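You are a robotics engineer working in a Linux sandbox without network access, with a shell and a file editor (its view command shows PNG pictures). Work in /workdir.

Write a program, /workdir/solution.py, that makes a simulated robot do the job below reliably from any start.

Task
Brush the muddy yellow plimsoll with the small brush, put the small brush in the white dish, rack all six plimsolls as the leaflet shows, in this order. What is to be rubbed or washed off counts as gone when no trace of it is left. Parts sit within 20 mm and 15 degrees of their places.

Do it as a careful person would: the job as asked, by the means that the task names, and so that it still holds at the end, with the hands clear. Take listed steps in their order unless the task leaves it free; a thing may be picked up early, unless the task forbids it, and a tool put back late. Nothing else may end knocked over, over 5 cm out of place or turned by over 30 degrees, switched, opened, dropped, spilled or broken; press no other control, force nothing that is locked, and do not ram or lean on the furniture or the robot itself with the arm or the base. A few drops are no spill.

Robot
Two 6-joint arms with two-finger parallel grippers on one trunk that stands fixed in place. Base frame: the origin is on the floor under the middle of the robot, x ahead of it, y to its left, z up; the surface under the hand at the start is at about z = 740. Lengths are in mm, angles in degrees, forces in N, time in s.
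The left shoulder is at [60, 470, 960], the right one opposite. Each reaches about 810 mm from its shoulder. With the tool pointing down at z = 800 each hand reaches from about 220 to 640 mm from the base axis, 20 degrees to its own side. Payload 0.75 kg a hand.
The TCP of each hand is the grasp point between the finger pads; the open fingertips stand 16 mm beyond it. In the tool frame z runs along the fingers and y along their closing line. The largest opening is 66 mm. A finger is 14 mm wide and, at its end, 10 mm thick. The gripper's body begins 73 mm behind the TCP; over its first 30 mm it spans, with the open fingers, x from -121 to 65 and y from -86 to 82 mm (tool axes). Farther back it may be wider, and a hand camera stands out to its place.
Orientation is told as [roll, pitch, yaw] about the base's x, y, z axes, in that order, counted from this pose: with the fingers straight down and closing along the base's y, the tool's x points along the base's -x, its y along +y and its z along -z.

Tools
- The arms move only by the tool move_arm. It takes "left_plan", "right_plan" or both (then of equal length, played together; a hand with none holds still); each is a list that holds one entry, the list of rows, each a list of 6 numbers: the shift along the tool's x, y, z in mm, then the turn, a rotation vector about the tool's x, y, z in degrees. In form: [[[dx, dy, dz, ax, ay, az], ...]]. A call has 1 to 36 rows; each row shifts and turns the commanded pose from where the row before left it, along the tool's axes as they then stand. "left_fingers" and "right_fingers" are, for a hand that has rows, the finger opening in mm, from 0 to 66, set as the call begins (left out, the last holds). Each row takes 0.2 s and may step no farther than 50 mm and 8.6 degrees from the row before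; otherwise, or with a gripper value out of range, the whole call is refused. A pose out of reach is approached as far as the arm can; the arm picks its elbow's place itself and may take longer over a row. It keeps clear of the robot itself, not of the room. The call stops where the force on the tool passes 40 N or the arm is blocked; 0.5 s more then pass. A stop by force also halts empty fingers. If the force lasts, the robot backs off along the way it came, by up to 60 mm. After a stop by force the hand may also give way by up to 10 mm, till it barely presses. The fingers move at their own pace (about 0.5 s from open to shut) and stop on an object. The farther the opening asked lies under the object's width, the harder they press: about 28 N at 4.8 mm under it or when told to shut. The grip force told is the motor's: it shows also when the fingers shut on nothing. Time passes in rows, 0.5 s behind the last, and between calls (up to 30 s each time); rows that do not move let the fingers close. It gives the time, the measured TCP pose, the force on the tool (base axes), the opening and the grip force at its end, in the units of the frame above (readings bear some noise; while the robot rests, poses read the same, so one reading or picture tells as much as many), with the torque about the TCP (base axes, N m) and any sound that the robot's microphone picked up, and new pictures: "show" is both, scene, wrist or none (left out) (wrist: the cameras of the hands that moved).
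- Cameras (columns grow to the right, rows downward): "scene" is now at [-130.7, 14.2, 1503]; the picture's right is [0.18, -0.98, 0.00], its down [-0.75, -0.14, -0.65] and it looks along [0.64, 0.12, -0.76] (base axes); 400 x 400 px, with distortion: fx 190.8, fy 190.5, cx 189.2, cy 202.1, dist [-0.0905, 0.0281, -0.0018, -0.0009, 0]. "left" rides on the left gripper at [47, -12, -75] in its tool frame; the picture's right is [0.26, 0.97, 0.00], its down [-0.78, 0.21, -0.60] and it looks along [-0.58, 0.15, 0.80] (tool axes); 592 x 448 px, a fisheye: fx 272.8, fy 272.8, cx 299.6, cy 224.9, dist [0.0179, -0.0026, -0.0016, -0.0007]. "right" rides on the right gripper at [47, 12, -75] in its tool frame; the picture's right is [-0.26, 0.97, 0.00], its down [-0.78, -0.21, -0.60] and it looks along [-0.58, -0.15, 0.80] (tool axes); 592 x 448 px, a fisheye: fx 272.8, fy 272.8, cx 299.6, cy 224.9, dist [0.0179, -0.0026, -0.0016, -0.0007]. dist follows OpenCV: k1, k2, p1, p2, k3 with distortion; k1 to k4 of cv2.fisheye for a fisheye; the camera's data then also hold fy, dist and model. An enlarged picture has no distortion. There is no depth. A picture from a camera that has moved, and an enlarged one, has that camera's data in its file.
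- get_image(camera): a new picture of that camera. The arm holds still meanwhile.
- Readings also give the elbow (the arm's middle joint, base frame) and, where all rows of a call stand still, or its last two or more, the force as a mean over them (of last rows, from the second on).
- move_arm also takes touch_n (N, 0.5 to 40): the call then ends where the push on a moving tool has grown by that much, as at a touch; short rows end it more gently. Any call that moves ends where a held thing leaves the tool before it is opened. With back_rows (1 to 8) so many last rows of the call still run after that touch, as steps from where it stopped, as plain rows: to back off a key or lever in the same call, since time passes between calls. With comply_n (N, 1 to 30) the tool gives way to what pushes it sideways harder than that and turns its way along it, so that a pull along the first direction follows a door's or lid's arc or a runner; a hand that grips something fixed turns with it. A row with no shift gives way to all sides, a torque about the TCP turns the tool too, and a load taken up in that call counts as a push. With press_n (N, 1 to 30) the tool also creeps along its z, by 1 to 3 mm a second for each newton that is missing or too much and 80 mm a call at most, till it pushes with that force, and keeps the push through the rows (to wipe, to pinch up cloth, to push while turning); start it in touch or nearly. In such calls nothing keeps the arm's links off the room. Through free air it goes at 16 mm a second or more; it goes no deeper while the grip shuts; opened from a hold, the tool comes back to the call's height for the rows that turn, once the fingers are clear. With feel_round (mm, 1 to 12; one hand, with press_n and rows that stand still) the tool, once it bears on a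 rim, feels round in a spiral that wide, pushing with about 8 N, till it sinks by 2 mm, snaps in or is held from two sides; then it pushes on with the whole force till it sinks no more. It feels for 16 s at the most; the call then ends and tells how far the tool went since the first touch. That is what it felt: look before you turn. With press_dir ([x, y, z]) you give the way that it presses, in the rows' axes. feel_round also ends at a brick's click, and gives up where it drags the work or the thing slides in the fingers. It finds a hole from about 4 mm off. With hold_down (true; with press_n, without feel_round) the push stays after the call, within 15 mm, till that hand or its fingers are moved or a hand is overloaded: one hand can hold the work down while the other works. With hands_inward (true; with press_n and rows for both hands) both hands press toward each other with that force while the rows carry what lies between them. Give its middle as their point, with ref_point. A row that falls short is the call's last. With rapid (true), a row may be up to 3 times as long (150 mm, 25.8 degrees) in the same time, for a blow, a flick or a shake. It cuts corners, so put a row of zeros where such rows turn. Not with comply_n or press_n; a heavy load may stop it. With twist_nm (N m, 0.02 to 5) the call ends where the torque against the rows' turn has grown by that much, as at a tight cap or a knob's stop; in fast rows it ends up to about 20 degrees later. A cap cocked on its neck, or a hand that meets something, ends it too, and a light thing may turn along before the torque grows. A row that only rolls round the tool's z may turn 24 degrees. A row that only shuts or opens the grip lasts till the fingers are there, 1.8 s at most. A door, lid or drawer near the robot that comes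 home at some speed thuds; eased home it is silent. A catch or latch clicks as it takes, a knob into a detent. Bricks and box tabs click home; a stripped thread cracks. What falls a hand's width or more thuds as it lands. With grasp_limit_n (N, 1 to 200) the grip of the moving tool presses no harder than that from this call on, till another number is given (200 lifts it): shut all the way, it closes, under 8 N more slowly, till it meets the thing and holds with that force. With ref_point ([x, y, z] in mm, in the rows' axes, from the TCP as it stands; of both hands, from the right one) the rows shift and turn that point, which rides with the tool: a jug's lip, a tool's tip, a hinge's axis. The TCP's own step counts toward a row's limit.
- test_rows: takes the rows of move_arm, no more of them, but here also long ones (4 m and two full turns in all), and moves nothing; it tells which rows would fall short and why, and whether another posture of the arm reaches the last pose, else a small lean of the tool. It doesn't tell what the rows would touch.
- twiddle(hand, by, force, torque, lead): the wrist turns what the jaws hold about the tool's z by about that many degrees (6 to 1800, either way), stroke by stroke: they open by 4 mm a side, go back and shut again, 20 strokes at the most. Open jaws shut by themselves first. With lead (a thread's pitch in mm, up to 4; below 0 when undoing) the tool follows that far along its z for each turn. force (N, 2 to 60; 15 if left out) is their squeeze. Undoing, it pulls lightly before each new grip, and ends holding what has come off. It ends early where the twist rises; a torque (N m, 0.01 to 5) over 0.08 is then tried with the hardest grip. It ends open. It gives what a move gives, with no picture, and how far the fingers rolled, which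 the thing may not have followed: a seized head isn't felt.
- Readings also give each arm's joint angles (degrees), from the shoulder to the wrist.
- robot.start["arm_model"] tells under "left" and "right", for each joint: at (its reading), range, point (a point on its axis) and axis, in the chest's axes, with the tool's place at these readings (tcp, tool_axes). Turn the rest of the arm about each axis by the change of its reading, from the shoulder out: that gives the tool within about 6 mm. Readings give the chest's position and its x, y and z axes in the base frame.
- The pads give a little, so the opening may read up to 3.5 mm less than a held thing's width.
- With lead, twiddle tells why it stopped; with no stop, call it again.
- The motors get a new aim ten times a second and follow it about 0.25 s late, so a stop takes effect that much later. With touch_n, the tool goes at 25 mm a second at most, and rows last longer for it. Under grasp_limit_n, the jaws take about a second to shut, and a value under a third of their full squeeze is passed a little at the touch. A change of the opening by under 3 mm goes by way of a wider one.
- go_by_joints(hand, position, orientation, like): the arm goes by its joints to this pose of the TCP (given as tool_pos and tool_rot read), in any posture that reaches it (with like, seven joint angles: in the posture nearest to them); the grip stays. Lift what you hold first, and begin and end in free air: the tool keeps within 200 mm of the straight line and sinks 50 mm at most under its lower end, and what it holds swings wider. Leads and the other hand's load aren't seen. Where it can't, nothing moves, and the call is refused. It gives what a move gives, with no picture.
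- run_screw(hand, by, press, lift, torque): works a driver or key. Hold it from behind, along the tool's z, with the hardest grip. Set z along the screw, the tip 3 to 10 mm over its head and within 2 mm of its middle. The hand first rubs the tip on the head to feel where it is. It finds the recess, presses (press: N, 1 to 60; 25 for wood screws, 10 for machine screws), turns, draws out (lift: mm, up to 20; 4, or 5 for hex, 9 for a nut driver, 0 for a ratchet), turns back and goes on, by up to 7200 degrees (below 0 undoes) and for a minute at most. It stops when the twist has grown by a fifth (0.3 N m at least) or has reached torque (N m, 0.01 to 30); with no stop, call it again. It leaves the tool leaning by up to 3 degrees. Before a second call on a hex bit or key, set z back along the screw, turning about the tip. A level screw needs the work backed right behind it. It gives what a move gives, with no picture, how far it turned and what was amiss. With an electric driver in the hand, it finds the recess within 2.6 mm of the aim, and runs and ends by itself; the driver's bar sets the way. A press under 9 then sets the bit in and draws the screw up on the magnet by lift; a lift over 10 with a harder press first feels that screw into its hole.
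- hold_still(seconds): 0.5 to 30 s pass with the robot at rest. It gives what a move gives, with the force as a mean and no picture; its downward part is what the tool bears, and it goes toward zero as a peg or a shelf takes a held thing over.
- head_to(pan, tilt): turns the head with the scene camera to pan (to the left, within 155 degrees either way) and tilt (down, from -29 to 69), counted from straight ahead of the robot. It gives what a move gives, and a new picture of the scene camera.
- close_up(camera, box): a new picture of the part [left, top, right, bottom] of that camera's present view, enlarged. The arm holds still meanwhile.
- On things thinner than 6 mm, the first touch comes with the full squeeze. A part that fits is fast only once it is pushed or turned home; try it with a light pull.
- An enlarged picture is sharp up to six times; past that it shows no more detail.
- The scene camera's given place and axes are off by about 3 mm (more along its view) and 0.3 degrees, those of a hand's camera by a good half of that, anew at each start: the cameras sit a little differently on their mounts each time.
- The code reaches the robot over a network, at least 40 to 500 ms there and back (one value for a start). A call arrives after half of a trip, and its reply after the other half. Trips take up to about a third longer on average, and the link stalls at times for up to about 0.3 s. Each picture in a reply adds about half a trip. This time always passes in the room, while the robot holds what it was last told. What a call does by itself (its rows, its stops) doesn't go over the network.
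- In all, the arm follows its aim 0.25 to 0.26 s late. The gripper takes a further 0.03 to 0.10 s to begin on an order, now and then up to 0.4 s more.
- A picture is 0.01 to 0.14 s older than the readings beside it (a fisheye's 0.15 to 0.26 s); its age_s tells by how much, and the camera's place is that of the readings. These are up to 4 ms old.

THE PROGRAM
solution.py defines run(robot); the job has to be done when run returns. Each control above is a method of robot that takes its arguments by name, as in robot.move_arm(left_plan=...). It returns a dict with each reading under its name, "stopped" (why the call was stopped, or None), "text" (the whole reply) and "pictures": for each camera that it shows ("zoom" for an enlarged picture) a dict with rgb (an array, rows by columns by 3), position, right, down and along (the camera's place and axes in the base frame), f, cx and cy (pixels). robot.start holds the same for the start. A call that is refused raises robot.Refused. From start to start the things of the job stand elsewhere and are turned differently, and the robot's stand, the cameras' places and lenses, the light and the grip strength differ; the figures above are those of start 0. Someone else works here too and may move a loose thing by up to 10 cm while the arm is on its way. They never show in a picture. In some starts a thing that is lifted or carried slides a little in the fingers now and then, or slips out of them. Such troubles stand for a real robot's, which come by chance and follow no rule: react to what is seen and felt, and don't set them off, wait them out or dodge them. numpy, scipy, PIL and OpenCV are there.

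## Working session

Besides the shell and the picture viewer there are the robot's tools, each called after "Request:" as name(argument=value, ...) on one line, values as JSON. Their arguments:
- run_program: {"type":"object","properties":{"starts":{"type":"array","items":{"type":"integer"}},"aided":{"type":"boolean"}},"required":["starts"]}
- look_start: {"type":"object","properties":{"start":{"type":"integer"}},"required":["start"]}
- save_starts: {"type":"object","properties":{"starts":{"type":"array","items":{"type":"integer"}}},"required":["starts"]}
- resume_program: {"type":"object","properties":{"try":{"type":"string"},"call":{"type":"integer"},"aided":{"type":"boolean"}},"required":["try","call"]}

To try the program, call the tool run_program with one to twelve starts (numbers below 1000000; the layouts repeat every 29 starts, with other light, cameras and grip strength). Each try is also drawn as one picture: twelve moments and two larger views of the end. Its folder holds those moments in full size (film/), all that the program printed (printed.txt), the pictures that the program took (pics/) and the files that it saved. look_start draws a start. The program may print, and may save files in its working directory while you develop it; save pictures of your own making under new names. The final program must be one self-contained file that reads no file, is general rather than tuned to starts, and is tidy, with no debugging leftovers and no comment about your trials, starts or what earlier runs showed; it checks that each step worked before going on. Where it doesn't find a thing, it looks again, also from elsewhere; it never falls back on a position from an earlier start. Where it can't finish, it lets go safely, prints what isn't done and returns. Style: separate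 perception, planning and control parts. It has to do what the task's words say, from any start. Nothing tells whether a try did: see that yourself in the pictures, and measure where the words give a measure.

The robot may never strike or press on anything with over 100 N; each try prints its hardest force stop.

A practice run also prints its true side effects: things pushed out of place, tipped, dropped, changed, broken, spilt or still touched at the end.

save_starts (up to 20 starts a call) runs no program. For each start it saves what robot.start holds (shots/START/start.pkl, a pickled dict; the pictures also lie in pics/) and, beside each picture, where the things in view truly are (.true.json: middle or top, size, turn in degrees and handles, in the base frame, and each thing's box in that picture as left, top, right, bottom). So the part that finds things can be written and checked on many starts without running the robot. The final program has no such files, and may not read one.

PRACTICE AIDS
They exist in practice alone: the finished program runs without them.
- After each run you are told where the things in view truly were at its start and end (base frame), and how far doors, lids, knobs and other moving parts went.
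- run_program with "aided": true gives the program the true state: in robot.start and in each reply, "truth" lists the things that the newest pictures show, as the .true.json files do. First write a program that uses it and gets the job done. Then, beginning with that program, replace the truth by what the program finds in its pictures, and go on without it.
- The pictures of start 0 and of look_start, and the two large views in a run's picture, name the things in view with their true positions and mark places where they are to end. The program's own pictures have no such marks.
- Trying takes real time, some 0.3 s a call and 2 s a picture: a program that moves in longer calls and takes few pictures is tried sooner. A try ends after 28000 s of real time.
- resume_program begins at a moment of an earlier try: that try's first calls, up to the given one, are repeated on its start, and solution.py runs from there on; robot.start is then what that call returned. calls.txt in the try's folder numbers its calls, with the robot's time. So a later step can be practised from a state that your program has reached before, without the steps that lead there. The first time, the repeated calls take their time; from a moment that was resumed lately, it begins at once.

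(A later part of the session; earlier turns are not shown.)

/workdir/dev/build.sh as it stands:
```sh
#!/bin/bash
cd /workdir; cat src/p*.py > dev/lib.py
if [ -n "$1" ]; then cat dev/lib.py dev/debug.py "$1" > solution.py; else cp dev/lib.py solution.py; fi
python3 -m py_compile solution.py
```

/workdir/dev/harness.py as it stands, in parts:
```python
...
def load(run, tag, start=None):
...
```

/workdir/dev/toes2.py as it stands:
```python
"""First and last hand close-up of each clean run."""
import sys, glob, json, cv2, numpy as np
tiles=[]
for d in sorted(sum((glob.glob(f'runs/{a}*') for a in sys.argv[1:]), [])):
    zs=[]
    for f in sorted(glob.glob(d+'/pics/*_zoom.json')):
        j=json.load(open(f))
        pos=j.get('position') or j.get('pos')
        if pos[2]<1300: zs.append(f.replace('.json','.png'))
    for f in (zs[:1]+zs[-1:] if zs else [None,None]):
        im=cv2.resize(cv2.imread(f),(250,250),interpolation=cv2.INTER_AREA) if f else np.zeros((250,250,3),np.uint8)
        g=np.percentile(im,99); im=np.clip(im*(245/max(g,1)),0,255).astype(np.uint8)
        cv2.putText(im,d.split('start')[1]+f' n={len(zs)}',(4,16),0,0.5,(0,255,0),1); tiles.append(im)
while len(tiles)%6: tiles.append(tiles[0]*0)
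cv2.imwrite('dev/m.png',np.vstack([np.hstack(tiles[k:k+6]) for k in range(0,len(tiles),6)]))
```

View /workdir/dev/m.png

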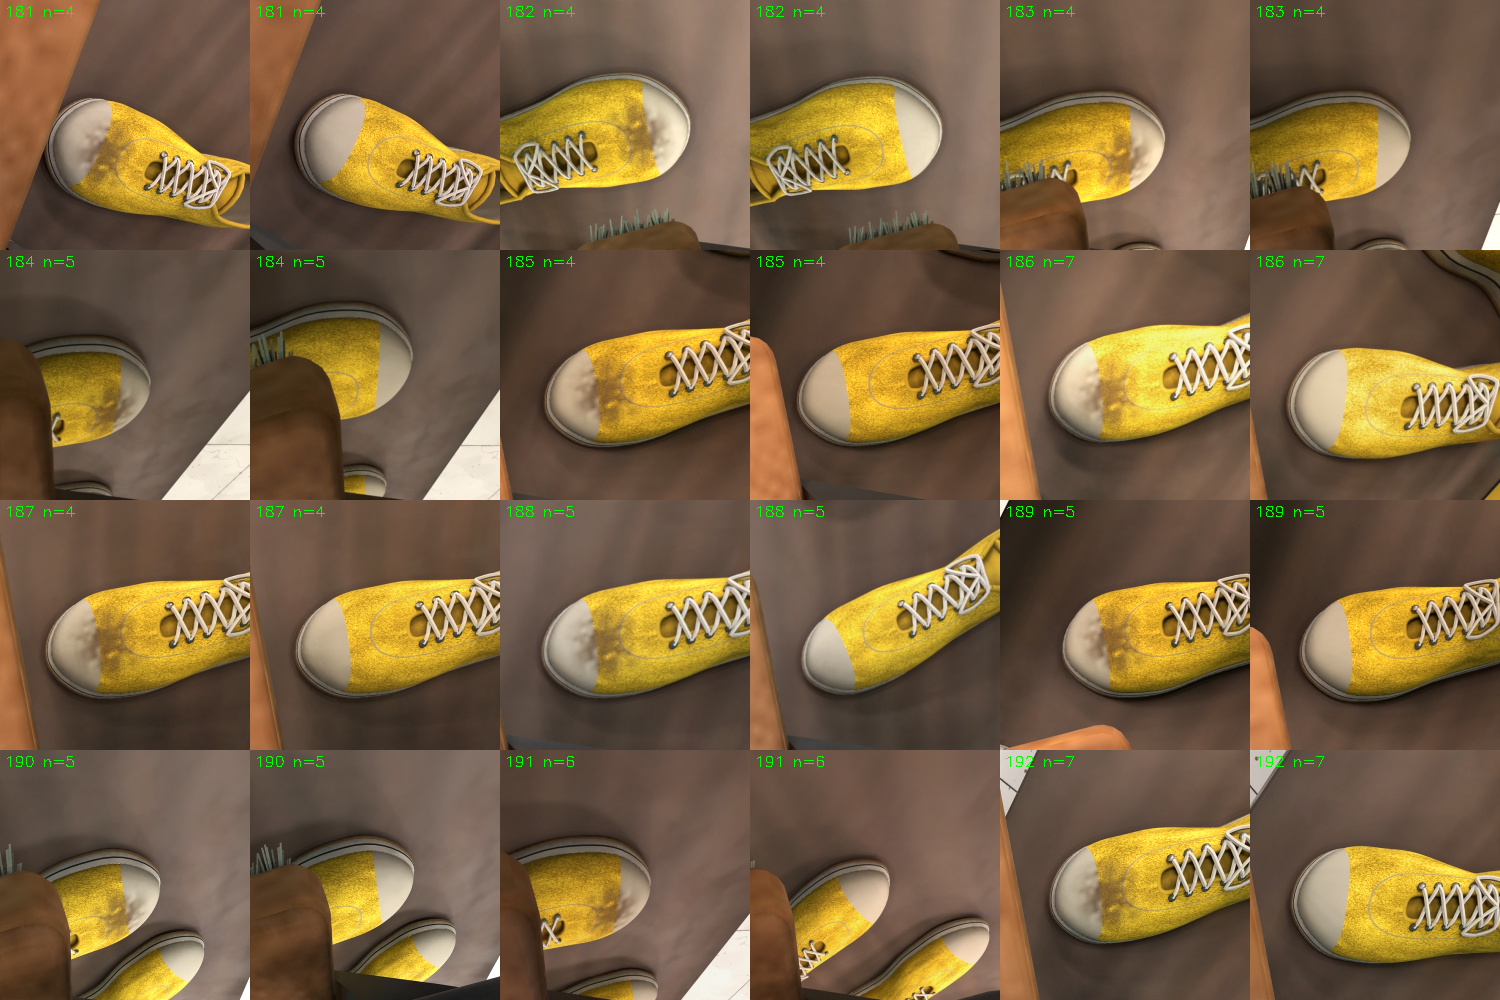

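View /workdir/runs/051_start185/film.png

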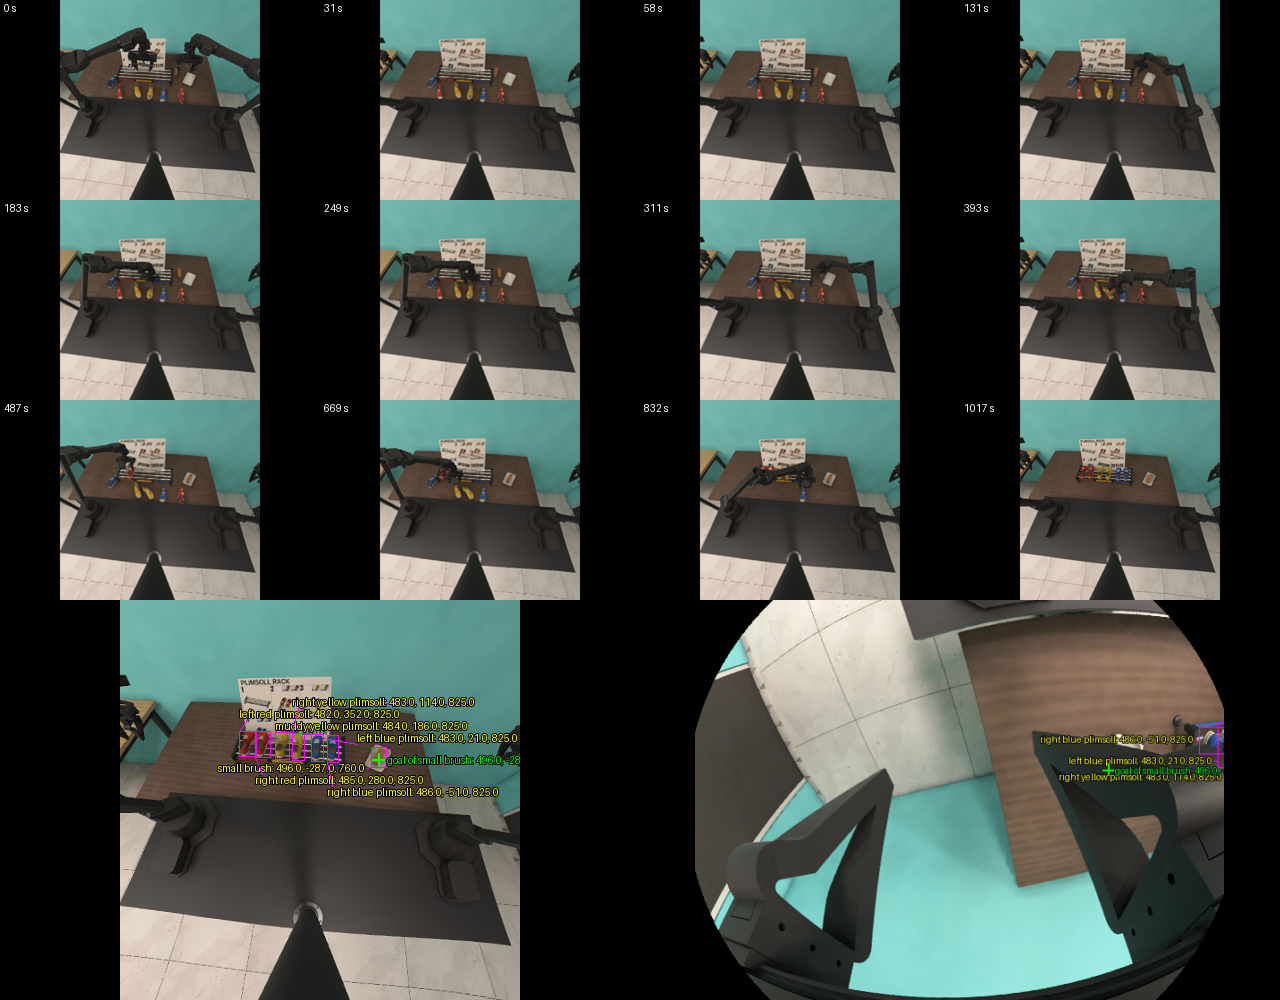

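Request:
run_program(starts=[193,194,195,196,197,198,199,200,201,202,203,204])

```text
start 193: the program ran to its end; ended at 842 s after 294 calls; force stops 0; side effects: none; picture: runs/052_start193/film.png
truly, at the start (base frame, mm): small brush middle [566.0, -162.0, 756.0], turned -13.0 degrees; muddy yellow plimsoll middle [314.0, 109.0, 763.0], turned 173.0 degrees; dish top [412.0, -303.0, 744.0], turned -119.0 degrees; left red plimsoll middle [322.0, -155.0, 763.0], turned -14.0 degrees; right red plimsoll middle [290.0, 321.0, 763.0], turned 178.0 degrees; right yellow plimsoll middle [283.0, 197.0, 763.0], turned -177.0 degrees; left blue plimsoll middle [301.0, -8.0, 763.0], turned -165.0 degrees; right blue plimsoll middle [303.0, 506.0, 763.0], turned 28.0 degrees; white dish middle [412.0, -303.0, 748.0], turned -119.0 degrees
truly, at the end (base frame, mm): small brush middle [414.0, -306.0, 760.0], turned 150.0 degrees; muddy yellow plimsoll middle [482.0, 186.0, 825.0], turned 0.0 degrees; dish top [412.0, -303.0, 744.0], turned -119.0 degrees; left red plimsoll middle [482.0, 351.0, 825.0], turned 0.0 degrees; right red plimsoll middle [487.0, 279.0, 825.0], turned 2.0 degrees; right yellow plimsoll middle [485.0, 115.0, 825.0], turned 0.0 degrees; left blue plimsoll middle [480.0, 20.0, 825.0], turned 0.0 degrees; right blue plimsoll middle [483.0, -52.0, 825.0], turned 0.0 degrees; white dish middle [412.0, -303.0, 748.0], turned -119.0 degrees
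trouble: not where it was: the right red plimsoll
trouble: the right arm stopped: stopped in row 11 (right hand): the held thing left the tool; the commanded pose is now the measured one
the right blue plimsoll has slipped out of the right hand
The job is done.

start 194: the program ran to its end; ended at 966 s after 316 calls; force stops 0; side effects: none; picture: runs/052_start194/film.png
truly, at the start (base frame, mm): small brush middle [603.0, -96.0, 756.0], turned -4.0 degrees; muddy yellow plimsoll middle [334.0, 157.0, 763.0], turned 175.0 degrees; dish top [553.0, -259.0, 744.0], turned -103.0 degrees; left red plimsoll middle [341.0, -159.0, 763.0], turned -26.0 degrees; right red plimsoll middle [357.0, 366.0, 763.0], turned -176.0 degrees; right yellow plimsoll middle [366.0, 262.0, 763.0], turned -178.0 degrees; left blue plimsoll middle [378.0, 55.0, 763.0], turned 160.0 degrees; right blue plimsoll middle [365.0, 545.0, 763.0], turned 26.0 degrees; white dish middle [553.0, -259.0, 748.0], turned -103.0 degrees
truly, at the end (base frame, mm): small brush middle [553.0, -259.0, 760.0], turned -14.0 degrees; muddy yellow plimsoll middle [532.0, 238.0, 825.0], turned 0.0 degrees; dish top [553.0, -259.0, 744.0], turned -103.0 degrees; left red plimsoll middle [532.0, 401.0, 825.0], turned -1.0 degrees; right red plimsoll middle [531.0, 328.0, 825.0], turned 0.0 degrees; right yellow plimsoll middle [534.0, 164.0, 825.0], turned 0.0 degrees; left blue plimsoll middle [533.0, 70.0, 825.0], turned -1.0 degrees; right blue plimsoll middle [534.0, -2.0, 825.0], turned 1.0 degrees
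trouble: the left yellow plimsoll can't be made out in the left hand
trouble: the left arm stopped: stopped in row 11 (left hand): the held thing left the tool; the commanded pose is now the measured one
the left red plimsoll has slipped out of the left hand
The job is done.

start 195: the program ran to its end; ended at 831 s after 264 calls; force stops 0; side effects: none; picture: runs/052_start195/film.png
truly, at the start (base frame, mm): small brush middle [577.0, -160.0, 756.0], turned -12.0 degrees; muddy yellow plimsoll middle [355.0, 162.0, 763.0], turned 180.0 degrees; dish top [528.0, -261.0, 744.0], turned -84.0 degrees; left red plimsoll middle [337.0, -122.0, 763.0], turned -10.0 degrees; right red plimsoll middle [354.0, 367.0, 763.0], turned 178.0 degrees; right yellow plimsoll middle [380.0, 267.0, 763.0], turned -163.0 degrees; left blue plimsoll middle [342.0, 54.0, 763.0], turned -160.0 degrees; right blue plimsoll middle [413.0, 528.0, 763.0], turned -15.0 degrees; plimsoll leaflet middle [741.0, 189.0, 873.0], turned -75.0 degrees; white dish middle [528.0, -261.0, 748.0], turned -84.0 degrees
truly, at the end (base frame, mm): small brush middle [525.0, -257.0, 760.0], turned 8.0 degrees; muddy yellow plimsoll middle [533.0, 236.0, 825.0], turned 0.0 degrees; dish top [528.0, -261.0, 744.0], turned -84.0 degrees; left red plimsoll middle [532.0, 400.0, 825.0], turned 0.0 degrees; right red plimsoll middle [531.0, 328.0, 825.0], turned 0.0 degrees; right yellow plimsoll middle [532.0, 163.0, 825.0], turned 0.0 degrees; left blue plimsoll middle [531.0, 71.0, 825.0], turned 0.0 degrees; right blue plimsoll middle [533.0, -1.0, 825.0], turned 0.0 degrees
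The job is done.

start 196: the program ran to its end; ended at 831 s after 277 calls; force stops 0; side effects: none; picture: runs/052_start196/film.png
truly, at the start (base frame, mm): small brush middle [583.0, -119.0, 756.0], turned 20.0 degrees; muddy yellow plimsoll middle [347.0, 159.0, 763.0], turned -180.0 degrees; dish top [527.0, -259.0, 744.0], turned -114.0 degrees; left red plimsoll middle [344.0, -135.0, 763.0], turned -11.0 degrees; right red plimsoll middle [350.0, 419.0, 763.0], turned -169.0 degrees; right yellow plimsoll middle [344.0, 276.0, 763.0], turned -147.0 degrees; left blue plimsoll middle [378.0, 2.0, 763.0], turned -171.0 degrees; right blue plimsoll middle [376.0, 562.0, 763.0], turned 13.0 degrees; plimsoll leaflet middle [705.0, 187.0, 873.0], turned -93.0 degrees; white dish middle [527.0, -259.0, 748.0], turned -114.0 degrees
truly, at the end (base frame, mm): small brush middle [525.0, -258.0, 760.0], turned -25.0 degrees; muddy yellow plimsoll middle [535.0, 238.0, 825.0], turned 0.0 degrees; dish top [527.0, -259.0, 744.0], turned -114.0 degrees; left red plimsoll middle [534.0, 402.0, 825.0], turned 0.0 degrees; right red plimsoll middle [536.0, 331.0, 825.0], turned -1.0 degrees; right yellow plimsoll middle [534.0, 165.0, 825.0], turned 0.0 degrees; left blue plimsoll middle [533.0, 71.0, 825.0], turned 0.0 degrees; right blue plimsoll middle [531.0, 2.0, 825.0], turned 2.0 degrees
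trouble: the left arm stopped: stopped in row 8 (left hand): the held thing left the tool; the commanded pose is now the measured one
the left blue plimsoll has slipped out of the left hand
The job is done.

start 197: the program ran to its end; ended at 1007 s after 373 calls; force stops 0; side effects: none; picture: runs/052_start197/film.png
truly, at the start (base frame, mm): small brush middle [538.0, -258.0, 756.0], turned 14.0 degrees; muddy yellow plimsoll middle [309.0, -47.0, 763.0], turned -178.0 degrees; dish top [462.0, -396.0, 744.0], turned -102.0 degrees; left red plimsoll middle [310.0, -251.0, 763.0], turned 11.0 degrees; right red plimsoll middle [288.0, 229.0, 763.0], turned -157.0 degrees; right yellow plimsoll middle [328.0, 89.0, 763.0], turned -173.0 degrees; left blue plimsoll middle [293.0, -160.0, 763.0], turned -180.0 degrees; right blue plimsoll middle [410.0, 386.0, 763.0], turned -11.0 degrees; white dish middle [462.0, -396.0, 748.0], turned -102.0 degrees; plimsoll leaflet middle [751.0, 59.0, 873.0], turned -94.0 degrees
truly, at the end (base frame, mm): small brush middle [464.0, -398.0, 760.0], turned -11.0 degrees; muddy yellow plimsoll middle [485.0, 86.0, 825.0], turned 0.0 degrees; dish top [462.0, -396.0, 744.0], turned -102.0 degrees; left red plimsoll middle [485.0, 248.0, 825.0], turned -1.0 degrees; right red plimsoll middle [485.0, 180.0, 825.0], turned 0.0 degrees; right yellow plimsoll middle [484.0, 13.0, 825.0], turned 0.0 degrees; left blue plimsoll middle [483.0, -79.0, 825.0], turned 0.0 degrees; right blue plimsoll middle [482.0, -151.0, 825.0], turned 0.0 degrees; white dish middle [462.0, -396.0, 748.0], turned -102.0 degrees
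trouble: not where it was: the left yellow plimsoll
trouble: not where it was: the left yellow plimsoll
trouble: not where it was: the left yellow plimsoll
trouble: the right arm stopped: stopped in row 10 (right hand): the held thing left the tool; the commanded pose is now the measured one
the right blue plimsoll has slipped out of the right hand
The job is done.

start 198: the program ran to its end; ended at 573 s after 214 calls; force stops 0; side effects: none; picture: runs/052_start198/film.png
truly, at the start (base frame, mm): small brush middle [555.0, -108.0, 756.0], turned -15.0 degrees; muddy yellow plimsoll middle [369.0, 109.0, 763.0], turned -180.0 degrees; dish top [622.0, -227.0, 744.0], turned -104.0 degrees; left red plimsoll middle [373.0, -75.0, 763.0], turned 0.0 degrees; right red plimsoll middle [350.0, 382.0, 763.0], turned -160.0 degrees; right yellow plimsoll middle [364.0, 227.0, 763.0], turned -168.0 degrees; left blue plimsoll middle [352.0, 21.0, 763.0], turned -169.0 degrees; right blue plimsoll middle [377.0, 525.0, 763.0], turned -27.0 degrees; plimsoll leaflet middle [707.0, 238.0, 873.0], turned -82.0 degrees; white dish middle [622.0, -227.0, 748.0], turned -104.0 degrees
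truly, at the end (base frame, mm): small brush middle [618.0, -226.0, 760.0], turned -14.0 degrees; muddy yellow plimsoll middle [534.0, 240.0, 825.0], turned 0.0 degrees; dish top [622.0, -227.0, 744.0], turned -104.0 degrees; left red plimsoll middle [534.0, 404.0, 825.0], turned 0.0 degrees; right red plimsoll middle [534.0, 333.0, 825.0], turned 0.0 degrees; right yellow plimsoll middle [537.0, 167.0, 825.0], turned 0.0 degrees; left blue plimsoll middle [535.0, 75.0, 825.0], turned 1.0 degrees; right blue plimsoll middle [533.0, 0.0, 825.0], turned 0.0 degrees
trouble: not where it was: the left blue plimsoll
trouble: the left hand can't reach that far
The job is done.

start 199: the program ran to its end; ended at 825 s after 303 calls; force stops 0; side effects: none; picture: runs/052_start199/film.png
truly, at the start (base frame, mm): small brush middle [496.0, -136.0, 756.0], turned -15.0 degrees; muddy yellow plimsoll middle [320.0, 102.0, 763.0], turned 158.0 degrees; dish top [492.0, -280.0, 744.0], turned -72.0 degrees; left red plimsoll middle [312.0, -162.0, 763.0], turned -12.0 degrees; right red plimsoll middle [284.0, 325.0, 763.0], turned -161.0 degrees; right yellow plimsoll middle [286.0, 210.0, 763.0], turned -174.0 degrees; left blue plimsoll middle [327.0, -4.0, 763.0], turned 172.0 degrees; right blue plimsoll middle [322.0, 467.0, 763.0], turned 16.0 degrees; white dish middle [492.0, -280.0, 748.0], turned -72.0 degrees; plimsoll leaflet middle [672.0, 50.0, 873.0], turned -89.0 degrees
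truly, at the end (base frame, mm): small brush middle [490.0, -281.0, 760.0], turned -162.0 degrees; muddy yellow plimsoll middle [482.0, 188.0, 825.0], turned 0.0 degrees; dish top [492.0, -280.0, 744.0], turned -72.0 degrees; left red plimsoll middle [482.0, 351.0, 825.0], turned 1.0 degrees; right red plimsoll middle [485.0, 282.0, 825.0], turned 1.0 degrees; right yellow plimsoll middle [485.0, 115.0, 825.0], turned 0.0 degrees; left blue plimsoll middle [481.0, 22.0, 825.0], turned 0.0 degrees; right blue plimsoll middle [485.0, -50.0, 825.0], turned 1.0 degrees
The job is done.

start 200: the program ran to its end; ended at 995 s after 329 calls; force stops 0; side effects: none; picture: runs/052_start200/film.png
truly, at the start (base frame, mm): small brush middle [527.0, -133.0, 756.0], turned -39.0 degrees; muddy yellow plimsoll middle [351.0, 128.0, 763.0], turned 169.0 degrees; dish top [468.0, -257.0, 744.0], turned -81.0 degrees; left red plimsoll middle [343.0, -152.0, 763.0], turned 1.0 degrees; right red plimsoll middle [376.0, 367.0, 763.0], turned -174.0 degrees; right yellow plimsoll middle [352.0, 253.0, 763.0], turned 176.0 degrees; left blue plimsoll middle [339.0, -18.0, 763.0], turned 162.0 degrees; right blue plimsoll middle [406.0, 529.0, 763.0], turned -6.0 degrees; white dish middle [468.0, -257.0, 748.0], turned -81.0 degrees
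truly, at the end (base frame, mm): small brush middle [466.0, -256.0, 760.0], turned -172.0 degrees; muddy yellow plimsoll middle [535.0, 238.0, 825.0], turned 0.0 degrees; dish top [468.0, -257.0, 744.0], turned -81.0 degrees; left red plimsoll middle [533.0, 400.0, 825.0], turned -1.0 degrees; right red plimsoll middle [532.0, 330.0, 825.0], turned 0.0 degrees; right yellow plimsoll middle [534.0, 164.0, 825.0], turned 0.0 degrees; left blue plimsoll middle [534.0, 72.0, 825.0], turned 0.0 degrees; right blue plimsoll middle [531.0, -1.0, 825.0], turned 1.0 degrees
trouble: the right yellow plimsoll can't be made out in the left hand
The job is done.

start 201: the program ran to its end; ended at 742 s after 277 calls; force stops 0; side effects: none; picture: runs/052_start201/film.png
truly, at the start (base frame, mm): small brush middle [503.0, -110.0, 756.0], turned 12.0 degrees; muddy yellow plimsoll middle [377.0, 122.0, 763.0], turned 164.0 degrees; dish top [569.0, -264.0, 744.0], turned -65.0 degrees; left red plimsoll middle [334.0, -144.0, 763.0], turned 15.0 degrees; right red plimsoll middle [338.0, 432.0, 763.0], turned 179.0 degrees; right yellow plimsoll middle [358.0, 265.0, 763.0], turned -169.0 degrees; left blue plimsoll middle [341.0, -15.0, 763.0], turned -166.0 degrees; right blue plimsoll middle [439.0, 552.0, 763.0], turned -5.0 degrees; white dish middle [569.0, -264.0, 748.0], turned -65.0 degrees
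truly, at the end (base frame, mm): small brush middle [571.0, -264.0, 760.0], turned 24.0 degrees; muddy yellow plimsoll middle [534.0, 236.0, 825.0], turned 0.0 degrees; dish top [569.0, -264.0, 744.0], turned -65.0 degrees; left red plimsoll middle [533.0, 401.0, 825.0], turned -1.0 degrees; right red plimsoll middle [535.0, 329.0, 825.0], turned 1.0 degrees; right yellow plimsoll middle [534.0, 164.0, 825.0], turned 0.0 degrees; left blue plimsoll middle [533.0, 70.0, 825.0], turned 0.0 degrees; right blue plimsoll middle [531.0, 0.0, 825.0], turned 1.0 degrees
trouble: the left hand can't reach that far
trouble: the right hand can't reach that far
The job is done.

start 202: the program ran to its end; ended at 847 s after 293 calls; force stops 0; side effects: none; picture: runs/052_start202/film.png
truly, at the start (base frame, mm): small brush middle [529.0, -108.0, 756.0], turned 1.0 degrees; muddy yellow plimsoll middle [337.0, 113.0, 763.0], turned 175.0 degrees; dish top [549.0, -263.0, 744.0], turned -95.0 degrees; left red plimsoll middle [348.0, -116.0, 763.0], turned 23.0 degrees; right red plimsoll middle [335.0, 423.0, 763.0], turned -178.0 degrees; right yellow plimsoll middle [335.0, 209.0, 763.0], turned -175.0 degrees; left blue plimsoll middle [372.0, 18.0, 763.0], turned -173.0 degrees; right blue plimsoll middle [478.0, 502.0, 763.0], turned 0.0 degrees; white dish middle [549.0, -263.0, 748.0], turned -95.0 degrees; plimsoll leaflet middle [677.0, 226.0, 873.0], turned -88.0 degrees
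truly, at the end (base frame, mm): small brush middle [547.0, -262.0, 760.0], turned -6.0 degrees; muddy yellow plimsoll middle [533.0, 237.0, 825.0], turned 0.0 degrees; dish top [549.0, -263.0, 744.0], turned -95.0 degrees; left red plimsoll middle [533.0, 402.0, 825.0], turned 0.0 degrees; right red plimsoll middle [536.0, 330.0, 825.0], turned 0.0 degrees; right yellow plimsoll middle [535.0, 165.0, 825.0], turned 0.0 degrees; left blue plimsoll middle [533.0, 72.0, 825.0], turned 0.0 degrees; right blue plimsoll middle [534.0, 0.0, 825.0], turned 1.0 degrees
trouble: the left arm stopped: stopped in row 11 (left hand): the held thing left the tool; the commanded pose is now the measured one
the right blue plimsoll has slipped out of the left hand
The job is done.

start 203: the program ran to its end; ended at 784 s after 268 calls; force stops 0; side effects: none; picture: runs/052_start203/film.png
truly, at the start (base frame, mm): small brush middle [523.0, -98.0, 756.0], turned 12.0 degrees; muddy yellow plimsoll middle [358.0, 151.0, 763.0], turned -169.0 degrees; dish top [439.0, -258.0, 744.0], turned -53.0 degrees; left red plimsoll middle [359.0, -121.0, 763.0], turned 8.0 degrees; right red plimsoll middle [359.0, 399.0, 763.0], turned -173.0 degrees; right yellow plimsoll middle [365.0, 254.0, 763.0], turned 171.0 degrees; left blue plimsoll middle [334.0, 25.0, 763.0], turned 171.0 degrees; right blue plimsoll middle [394.0, 552.0, 763.0], turned 3.0 degrees; white dish middle [439.0, -258.0, 748.0], turned -53.0 degrees; plimsoll leaflet middle [781.0, 137.0, 873.0], turned -97.0 degrees
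truly, at the end (base frame, mm): small brush middle [440.0, -259.0, 760.0], turned 37.0 degrees; muddy yellow plimsoll middle [534.0, 237.0, 825.0], turned 0.0 degrees; dish top [439.0, -258.0, 744.0], turned -53.0 degrees; left red plimsoll middle [535.0, 402.0, 825.0], turned 1.0 degrees; right red plimsoll middle [535.0, 328.0, 825.0], turned 0.0 degrees; right yellow plimsoll middle [535.0, 166.0, 825.0], turned 0.0 degrees; left blue plimsoll middle [533.0, 71.0, 825.0], turned 0.0 degrees; right blue plimsoll middle [533.0, -1.0, 825.0], turned 0.0 degrees
trouble: the left hand can't reach that far
The job is done.

start 204: the program ran to its end; ended at 807 s after 271 calls; force stops 0; side effects: none; picture: runs/052_start204/film.png
truly, at the start (base frame, mm): small brush middle [530.0, -119.0, 756.0], turned -16.0 degrees; muddy yellow plimsoll middle [363.0, 146.0, 763.0], turned -177.0 degrees; dish top [504.0, -239.0, 744.0], turned -76.0 degrees; left red plimsoll middle [369.0, -89.0, 763.0], turned 22.0 degrees; right red plimsoll middle [367.0, 394.0, 763.0], turned -165.0 degrees; right yellow plimsoll middle [364.0, 270.0, 763.0], turned -148.0 degrees; left blue plimsoll middle [358.0, 42.0, 763.0], turned -177.0 degrees; right blue plimsoll middle [384.0, 559.0, 763.0], turned 31.0 degrees; white dish middle [504.0, -239.0, 748.0], turned -76.0 degrees; plimsoll leaflet middle [719.0, 111.0, 873.0], turned -85.0 degrees
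truly, at the end (base frame, mm): small brush middle [505.0, -239.0, 760.0], turned -167.0 degrees; muddy yellow plimsoll middle [535.0, 237.0, 825.0], turned -1.0 degrees; dish top [504.0, -239.0, 744.0], turned -76.0 degrees; left red plimsoll middle [533.0, 403.0, 825.0], turned 0.0 degrees; right red plimsoll middle [536.0, 330.0, 825.0], turned 0.0 degrees; right yellow plimsoll middle [533.0, 164.0, 825.0], turned 0.0 degrees; left blue plimsoll middle [532.0, 73.0, 825.0], turned 0.0 degrees; right blue plimsoll middle [529.0, 5.0, 825.0], turned 3.0 degrees
trouble: not where it was: the left red plimsoll
The job is done.
```

```bash
cd /workdir; cmp solution.py bak/solution_051.py && echo same; python3 dev/toes2.py 052 && ls -l dev/m.png
```

```text
same
-rw-r--r-- 1 agent agent 2143625 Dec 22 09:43 dev/m.png
```

View /workdir/dev/m.png

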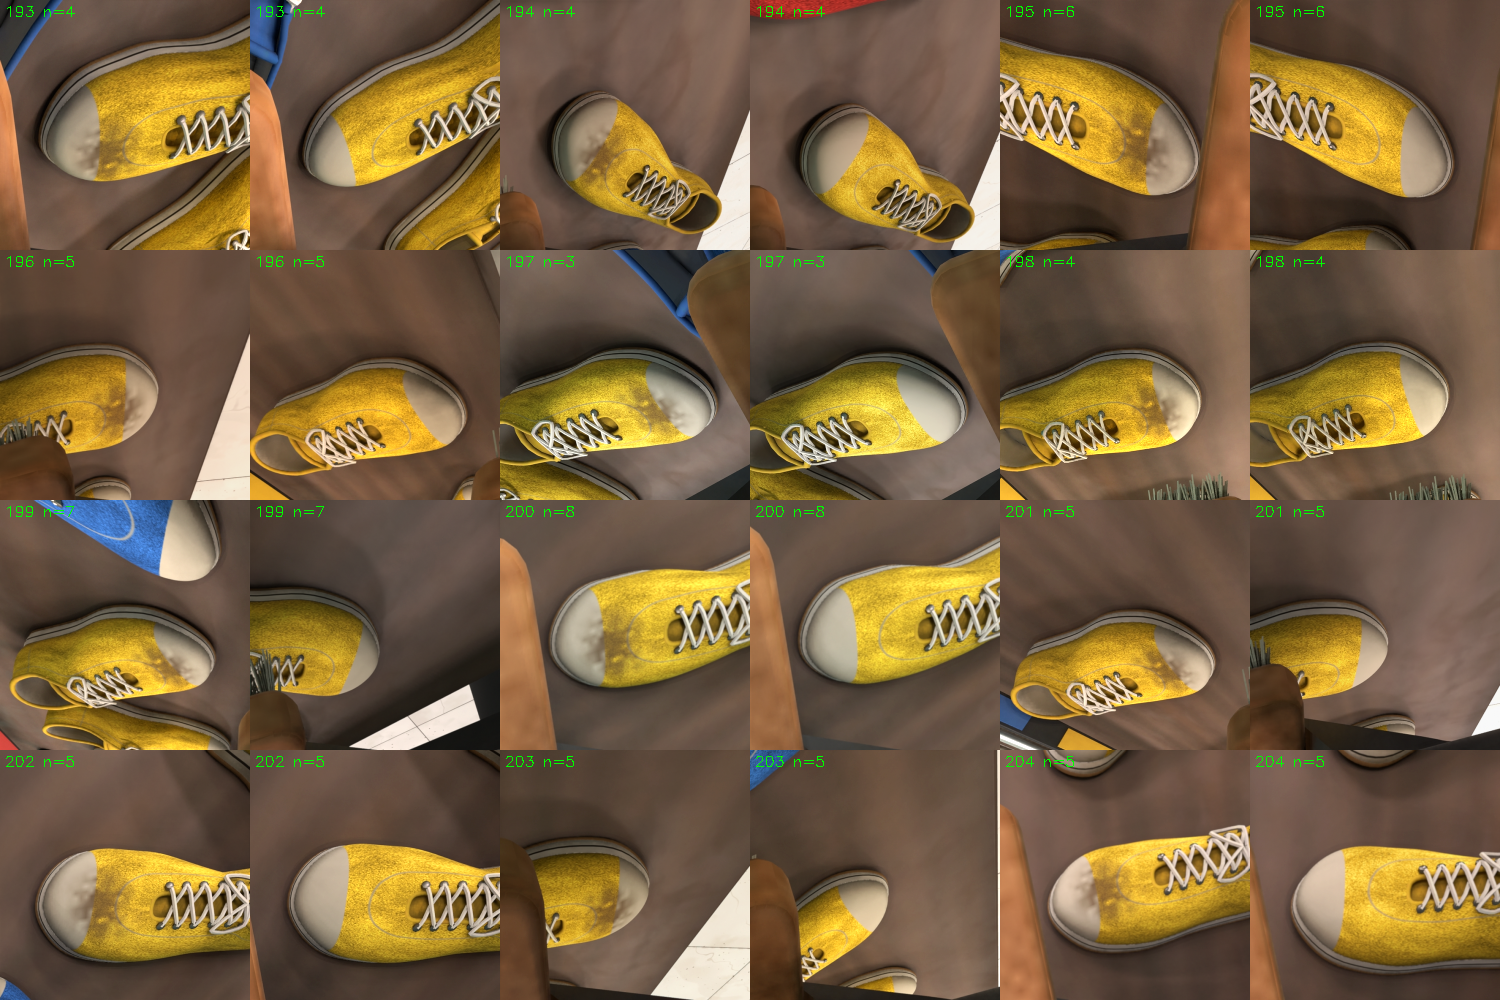

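```bash
cd /workdir; python3 - <<'E'
import glob,json,cv2,numpy as np
T=[]
for s in (203,199,201):
    zs=[f for f in sorted(glob.glob(f'runs/052_start{s}/pics/*_zoom.json')) if json.load(open(f))['position'][2]<1300]
    T.append(np.vstack([cv2.resize(cv2.imread(f.replace('.json','.png')),(480,480)) for f in zs[-2:]]))
cv2.imwrite('dev/m2.png',np.hstack(T))
E
```

```text
(no output)
```

View /workdir/dev/m2.png

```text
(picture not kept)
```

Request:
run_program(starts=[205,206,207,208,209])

```text
start 205: the program ran to its end; ended at 705 s after 283 calls; force stops 0; side effects: none; picture: runs/053_start205/film.png
truly, at the start (base frame, mm): small brush middle [503.0, -131.0, 756.0], turned 0.0 degrees; muddy yellow plimsoll middle [348.0, 166.0, 763.0], turned 173.0 degrees; dish top [427.0, -253.0, 744.0], turned -90.0 degrees; left red plimsoll middle [342.0, -143.0, 763.0], turned -10.0 degrees; right red plimsoll middle [360.0, 397.0, 763.0], turned 179.0 degrees; right yellow plimsoll middle [360.0, 252.0, 763.0], turned 178.0 degrees; left blue plimsoll middle [337.0, 22.0, 763.0], turned 174.0 degrees; right blue plimsoll middle [437.0, 589.0, 763.0], turned 24.0 degrees; white dish middle [427.0, -253.0, 748.0], turned -90.0 degrees
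truly, at the end (base frame, mm): small brush middle [425.0, -252.0, 760.0], turned 0.0 degrees; muddy yellow plimsoll middle [532.0, 235.0, 825.0], turned -1.0 degrees; dish top [427.0, -253.0, 744.0], turned -90.0 degrees; left red plimsoll middle [533.0, 399.0, 825.0], turned -2.0 degrees; right red plimsoll middle [535.0, 329.0, 825.0], turned 1.0 degrees; right yellow plimsoll middle [532.0, 162.0, 825.0], turned 0.0 degrees; left blue plimsoll middle [533.0, 70.0, 825.0], turned 0.0 degrees; right blue plimsoll middle [533.0, -2.0, 825.0], turned 0.0 degrees
trouble: the right red plimsoll has slid in the left hand
trouble: the left yellow plimsoll has slid in the left hand
the left yellow plimsoll has slipped out of the left hand
The job is done.

start 206: the program ran to its end; ended at 817 s after 307 calls; force stops 0; side effects: none; picture: runs/053_start206/film.png
truly, at the start (base frame, mm): small brush middle [483.0, 56.0, 756.0], turned 13.0 degrees; muddy yellow plimsoll middle [305.0, 187.0, 763.0], turned -178.0 degrees; dish top [535.0, -214.0, 744.0], turned -93.0 degrees; left red plimsoll middle [300.0, -115.0, 763.0], turned 8.0 degrees; right red plimsoll middle [299.0, 451.0, 763.0], turned 165.0 degrees; right yellow plimsoll middle [277.0, 281.0, 763.0], turned -171.0 degrees; left blue plimsoll middle [307.0, 32.0, 763.0], turned -170.0 degrees; right blue plimsoll middle [319.0, 598.0, 763.0], turned 12.0 degrees; plimsoll leaflet middle [737.0, 178.0, 873.0], turned -88.0 degrees; white dish middle [535.0, -214.0, 748.0], turned -93.0 degrees
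truly, at the end (base frame, mm): small brush middle [531.0, -215.0, 760.0], turned -1.0 degrees; muddy yellow plimsoll middle [482.0, 287.0, 825.0], turned 0.0 degrees; dish top [535.0, -214.0, 744.0], turned -93.0 degrees; left red plimsoll middle [482.0, 451.0, 825.0], turned -2.0 degrees; right red plimsoll middle [484.0, 377.0, 825.0], turned 0.0 degrees; right yellow plimsoll middle [483.0, 213.0, 825.0], turned 0.0 degrees; left blue plimsoll middle [486.0, 122.0, 825.0], turned 0.0 degrees; right blue plimsoll middle [483.0, 49.0, 825.0], turned 1.0 degrees
The job is done.

start 207: the program ran to its end; ended at 674 s after 229 calls; force stops 0; side effects: none; picture: runs/053_start207/film.png
truly, at the start (base frame, mm): small brush middle [484.0, -105.0, 756.0], turned -25.0 degrees; muddy yellow plimsoll middle [345.0, 183.0, 763.0], turned 177.0 degrees; dish top [570.0, -251.0, 744.0], turned -109.0 degrees; left red plimsoll middle [334.0, -66.0, 763.0], turned 0.0 degrees; right red plimsoll middle [364.0, 389.0, 763.0], turned 162.0 degrees; right yellow plimsoll middle [338.0, 263.0, 763.0], turned -178.0 degrees; left blue plimsoll middle [327.0, 63.0, 763.0], turned 172.0 degrees; right blue plimsoll middle [391.0, 551.0, 763.0], turned -37.0 degrees; white dish middle [570.0, -251.0, 748.0], turned -109.0 degrees
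truly, at the end (base frame, mm): small brush middle [568.0, -248.0, 760.0], turned 161.0 degrees; muddy yellow plimsoll middle [534.0, 236.0, 825.0], turned 0.0 degrees; dish top [570.0, -251.0, 744.0], turned -109.0 degrees; left red plimsoll middle [533.0, 402.0, 825.0], turned 0.0 degrees; right red plimsoll middle [536.0, 326.0, 825.0], turned 0.0 degrees; right yellow plimsoll middle [532.0, 164.0, 825.0], turned 0.0 degrees; left blue plimsoll middle [536.0, 70.0, 825.0], turned 1.0 degrees; right blue plimsoll middle [533.0, -1.0, 825.0], turned 0.0 degrees
The job is done.

start 208: the program ran to its end; ended at 1357 s after 487 calls; force stops 0; side effects: none; picture: runs/053_start208/film.png
truly, at the start (base frame, mm): small brush middle [487.0, -112.0, 756.0], turned -8.0 degrees; muddy yellow plimsoll middle [376.0, 149.0, 763.0], turned 178.0 degrees; dish top [574.0, -268.0, 744.0], turned -69.0 degrees; left red plimsoll middle [336.0, -80.0, 763.0], turned 13.0 degrees; right red plimsoll middle [367.0, 401.0, 763.0], turned -176.0 degrees; right yellow plimsoll middle [493.0, 248.0, 763.0], turned 173.0 degrees; left blue plimsoll middle [368.0, 40.0, 763.0], turned 167.0 degrees; right blue plimsoll middle [401.0, 539.0, 763.0], turned 22.0 degrees
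truly, at the end (base frame, mm): small brush middle [573.0, -269.0, 760.0], turned -160.0 degrees; muddy yellow plimsoll middle [532.0, 238.0, 825.0], turned 0.0 degrees; dish top [574.0, -268.0, 744.0], turned -69.0 degrees; left red plimsoll middle [533.0, 401.0, 825.0], turned 0.0 degrees; right red plimsoll middle [533.0, 329.0, 825.0], turned 0.0 degrees; right yellow plimsoll middle [532.0, 165.0, 825.0], turned -1.0 degrees; left blue plimsoll middle [532.0, 72.0, 825.0], turned 0.0 degrees; right blue plimsoll middle [533.0, 0.0, 825.0], turned 0.0 degrees
trouble: the right yellow plimsoll can't be lifted from where it is
The job is done.

start 209: the program ran to its end; ended at 743 s after 260 calls; force stops 0; side effects: none; picture: runs/053_start209/film.png
truly, at the start (base frame, mm): small brush middle [540.0, -41.0, 756.0], turned -10.0 degrees; muddy yellow plimsoll middle [313.0, 158.0, 763.0], turned 174.0 degrees; dish top [453.0, -207.0, 744.0], turned -84.0 degrees; left red plimsoll middle [299.0, -55.0, 763.0], turned 2.0 degrees; right red plimsoll middle [309.0, 436.0, 763.0], turned 164.0 degrees; right yellow plimsoll middle [312.0, 323.0, 763.0], turned -165.0 degrees; left blue plimsoll middle [287.0, 47.0, 763.0], turned 172.0 degrees; right blue plimsoll middle [359.0, 606.0, 763.0], turned 27.0 degrees; white dish middle [453.0, -207.0, 748.0], turned -84.0 degrees; plimsoll leaflet middle [745.0, 291.0, 873.0], turned -92.0 degrees
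truly, at the end (base frame, mm): small brush middle [452.0, -208.0, 760.0], turned 6.0 degrees; muddy yellow plimsoll middle [484.0, 286.0, 825.0], turned 1.0 degrees; dish top [453.0, -207.0, 744.0], turned -84.0 degrees; left red plimsoll middle [484.0, 451.0, 825.0], turned 0.0 degrees; right red plimsoll middle [482.0, 377.0, 825.0], turned 0.0 degrees; right yellow plimsoll middle [483.0, 218.0, 825.0], turned 0.0 degrees; left blue plimsoll middle [482.0, 121.0, 825.0], turned -1.0 degrees; right blue plimsoll middle [484.0, 49.0, 825.0], turned 1.0 degrees
trouble: not where it was: the left red plimsoll
The job is done.
```

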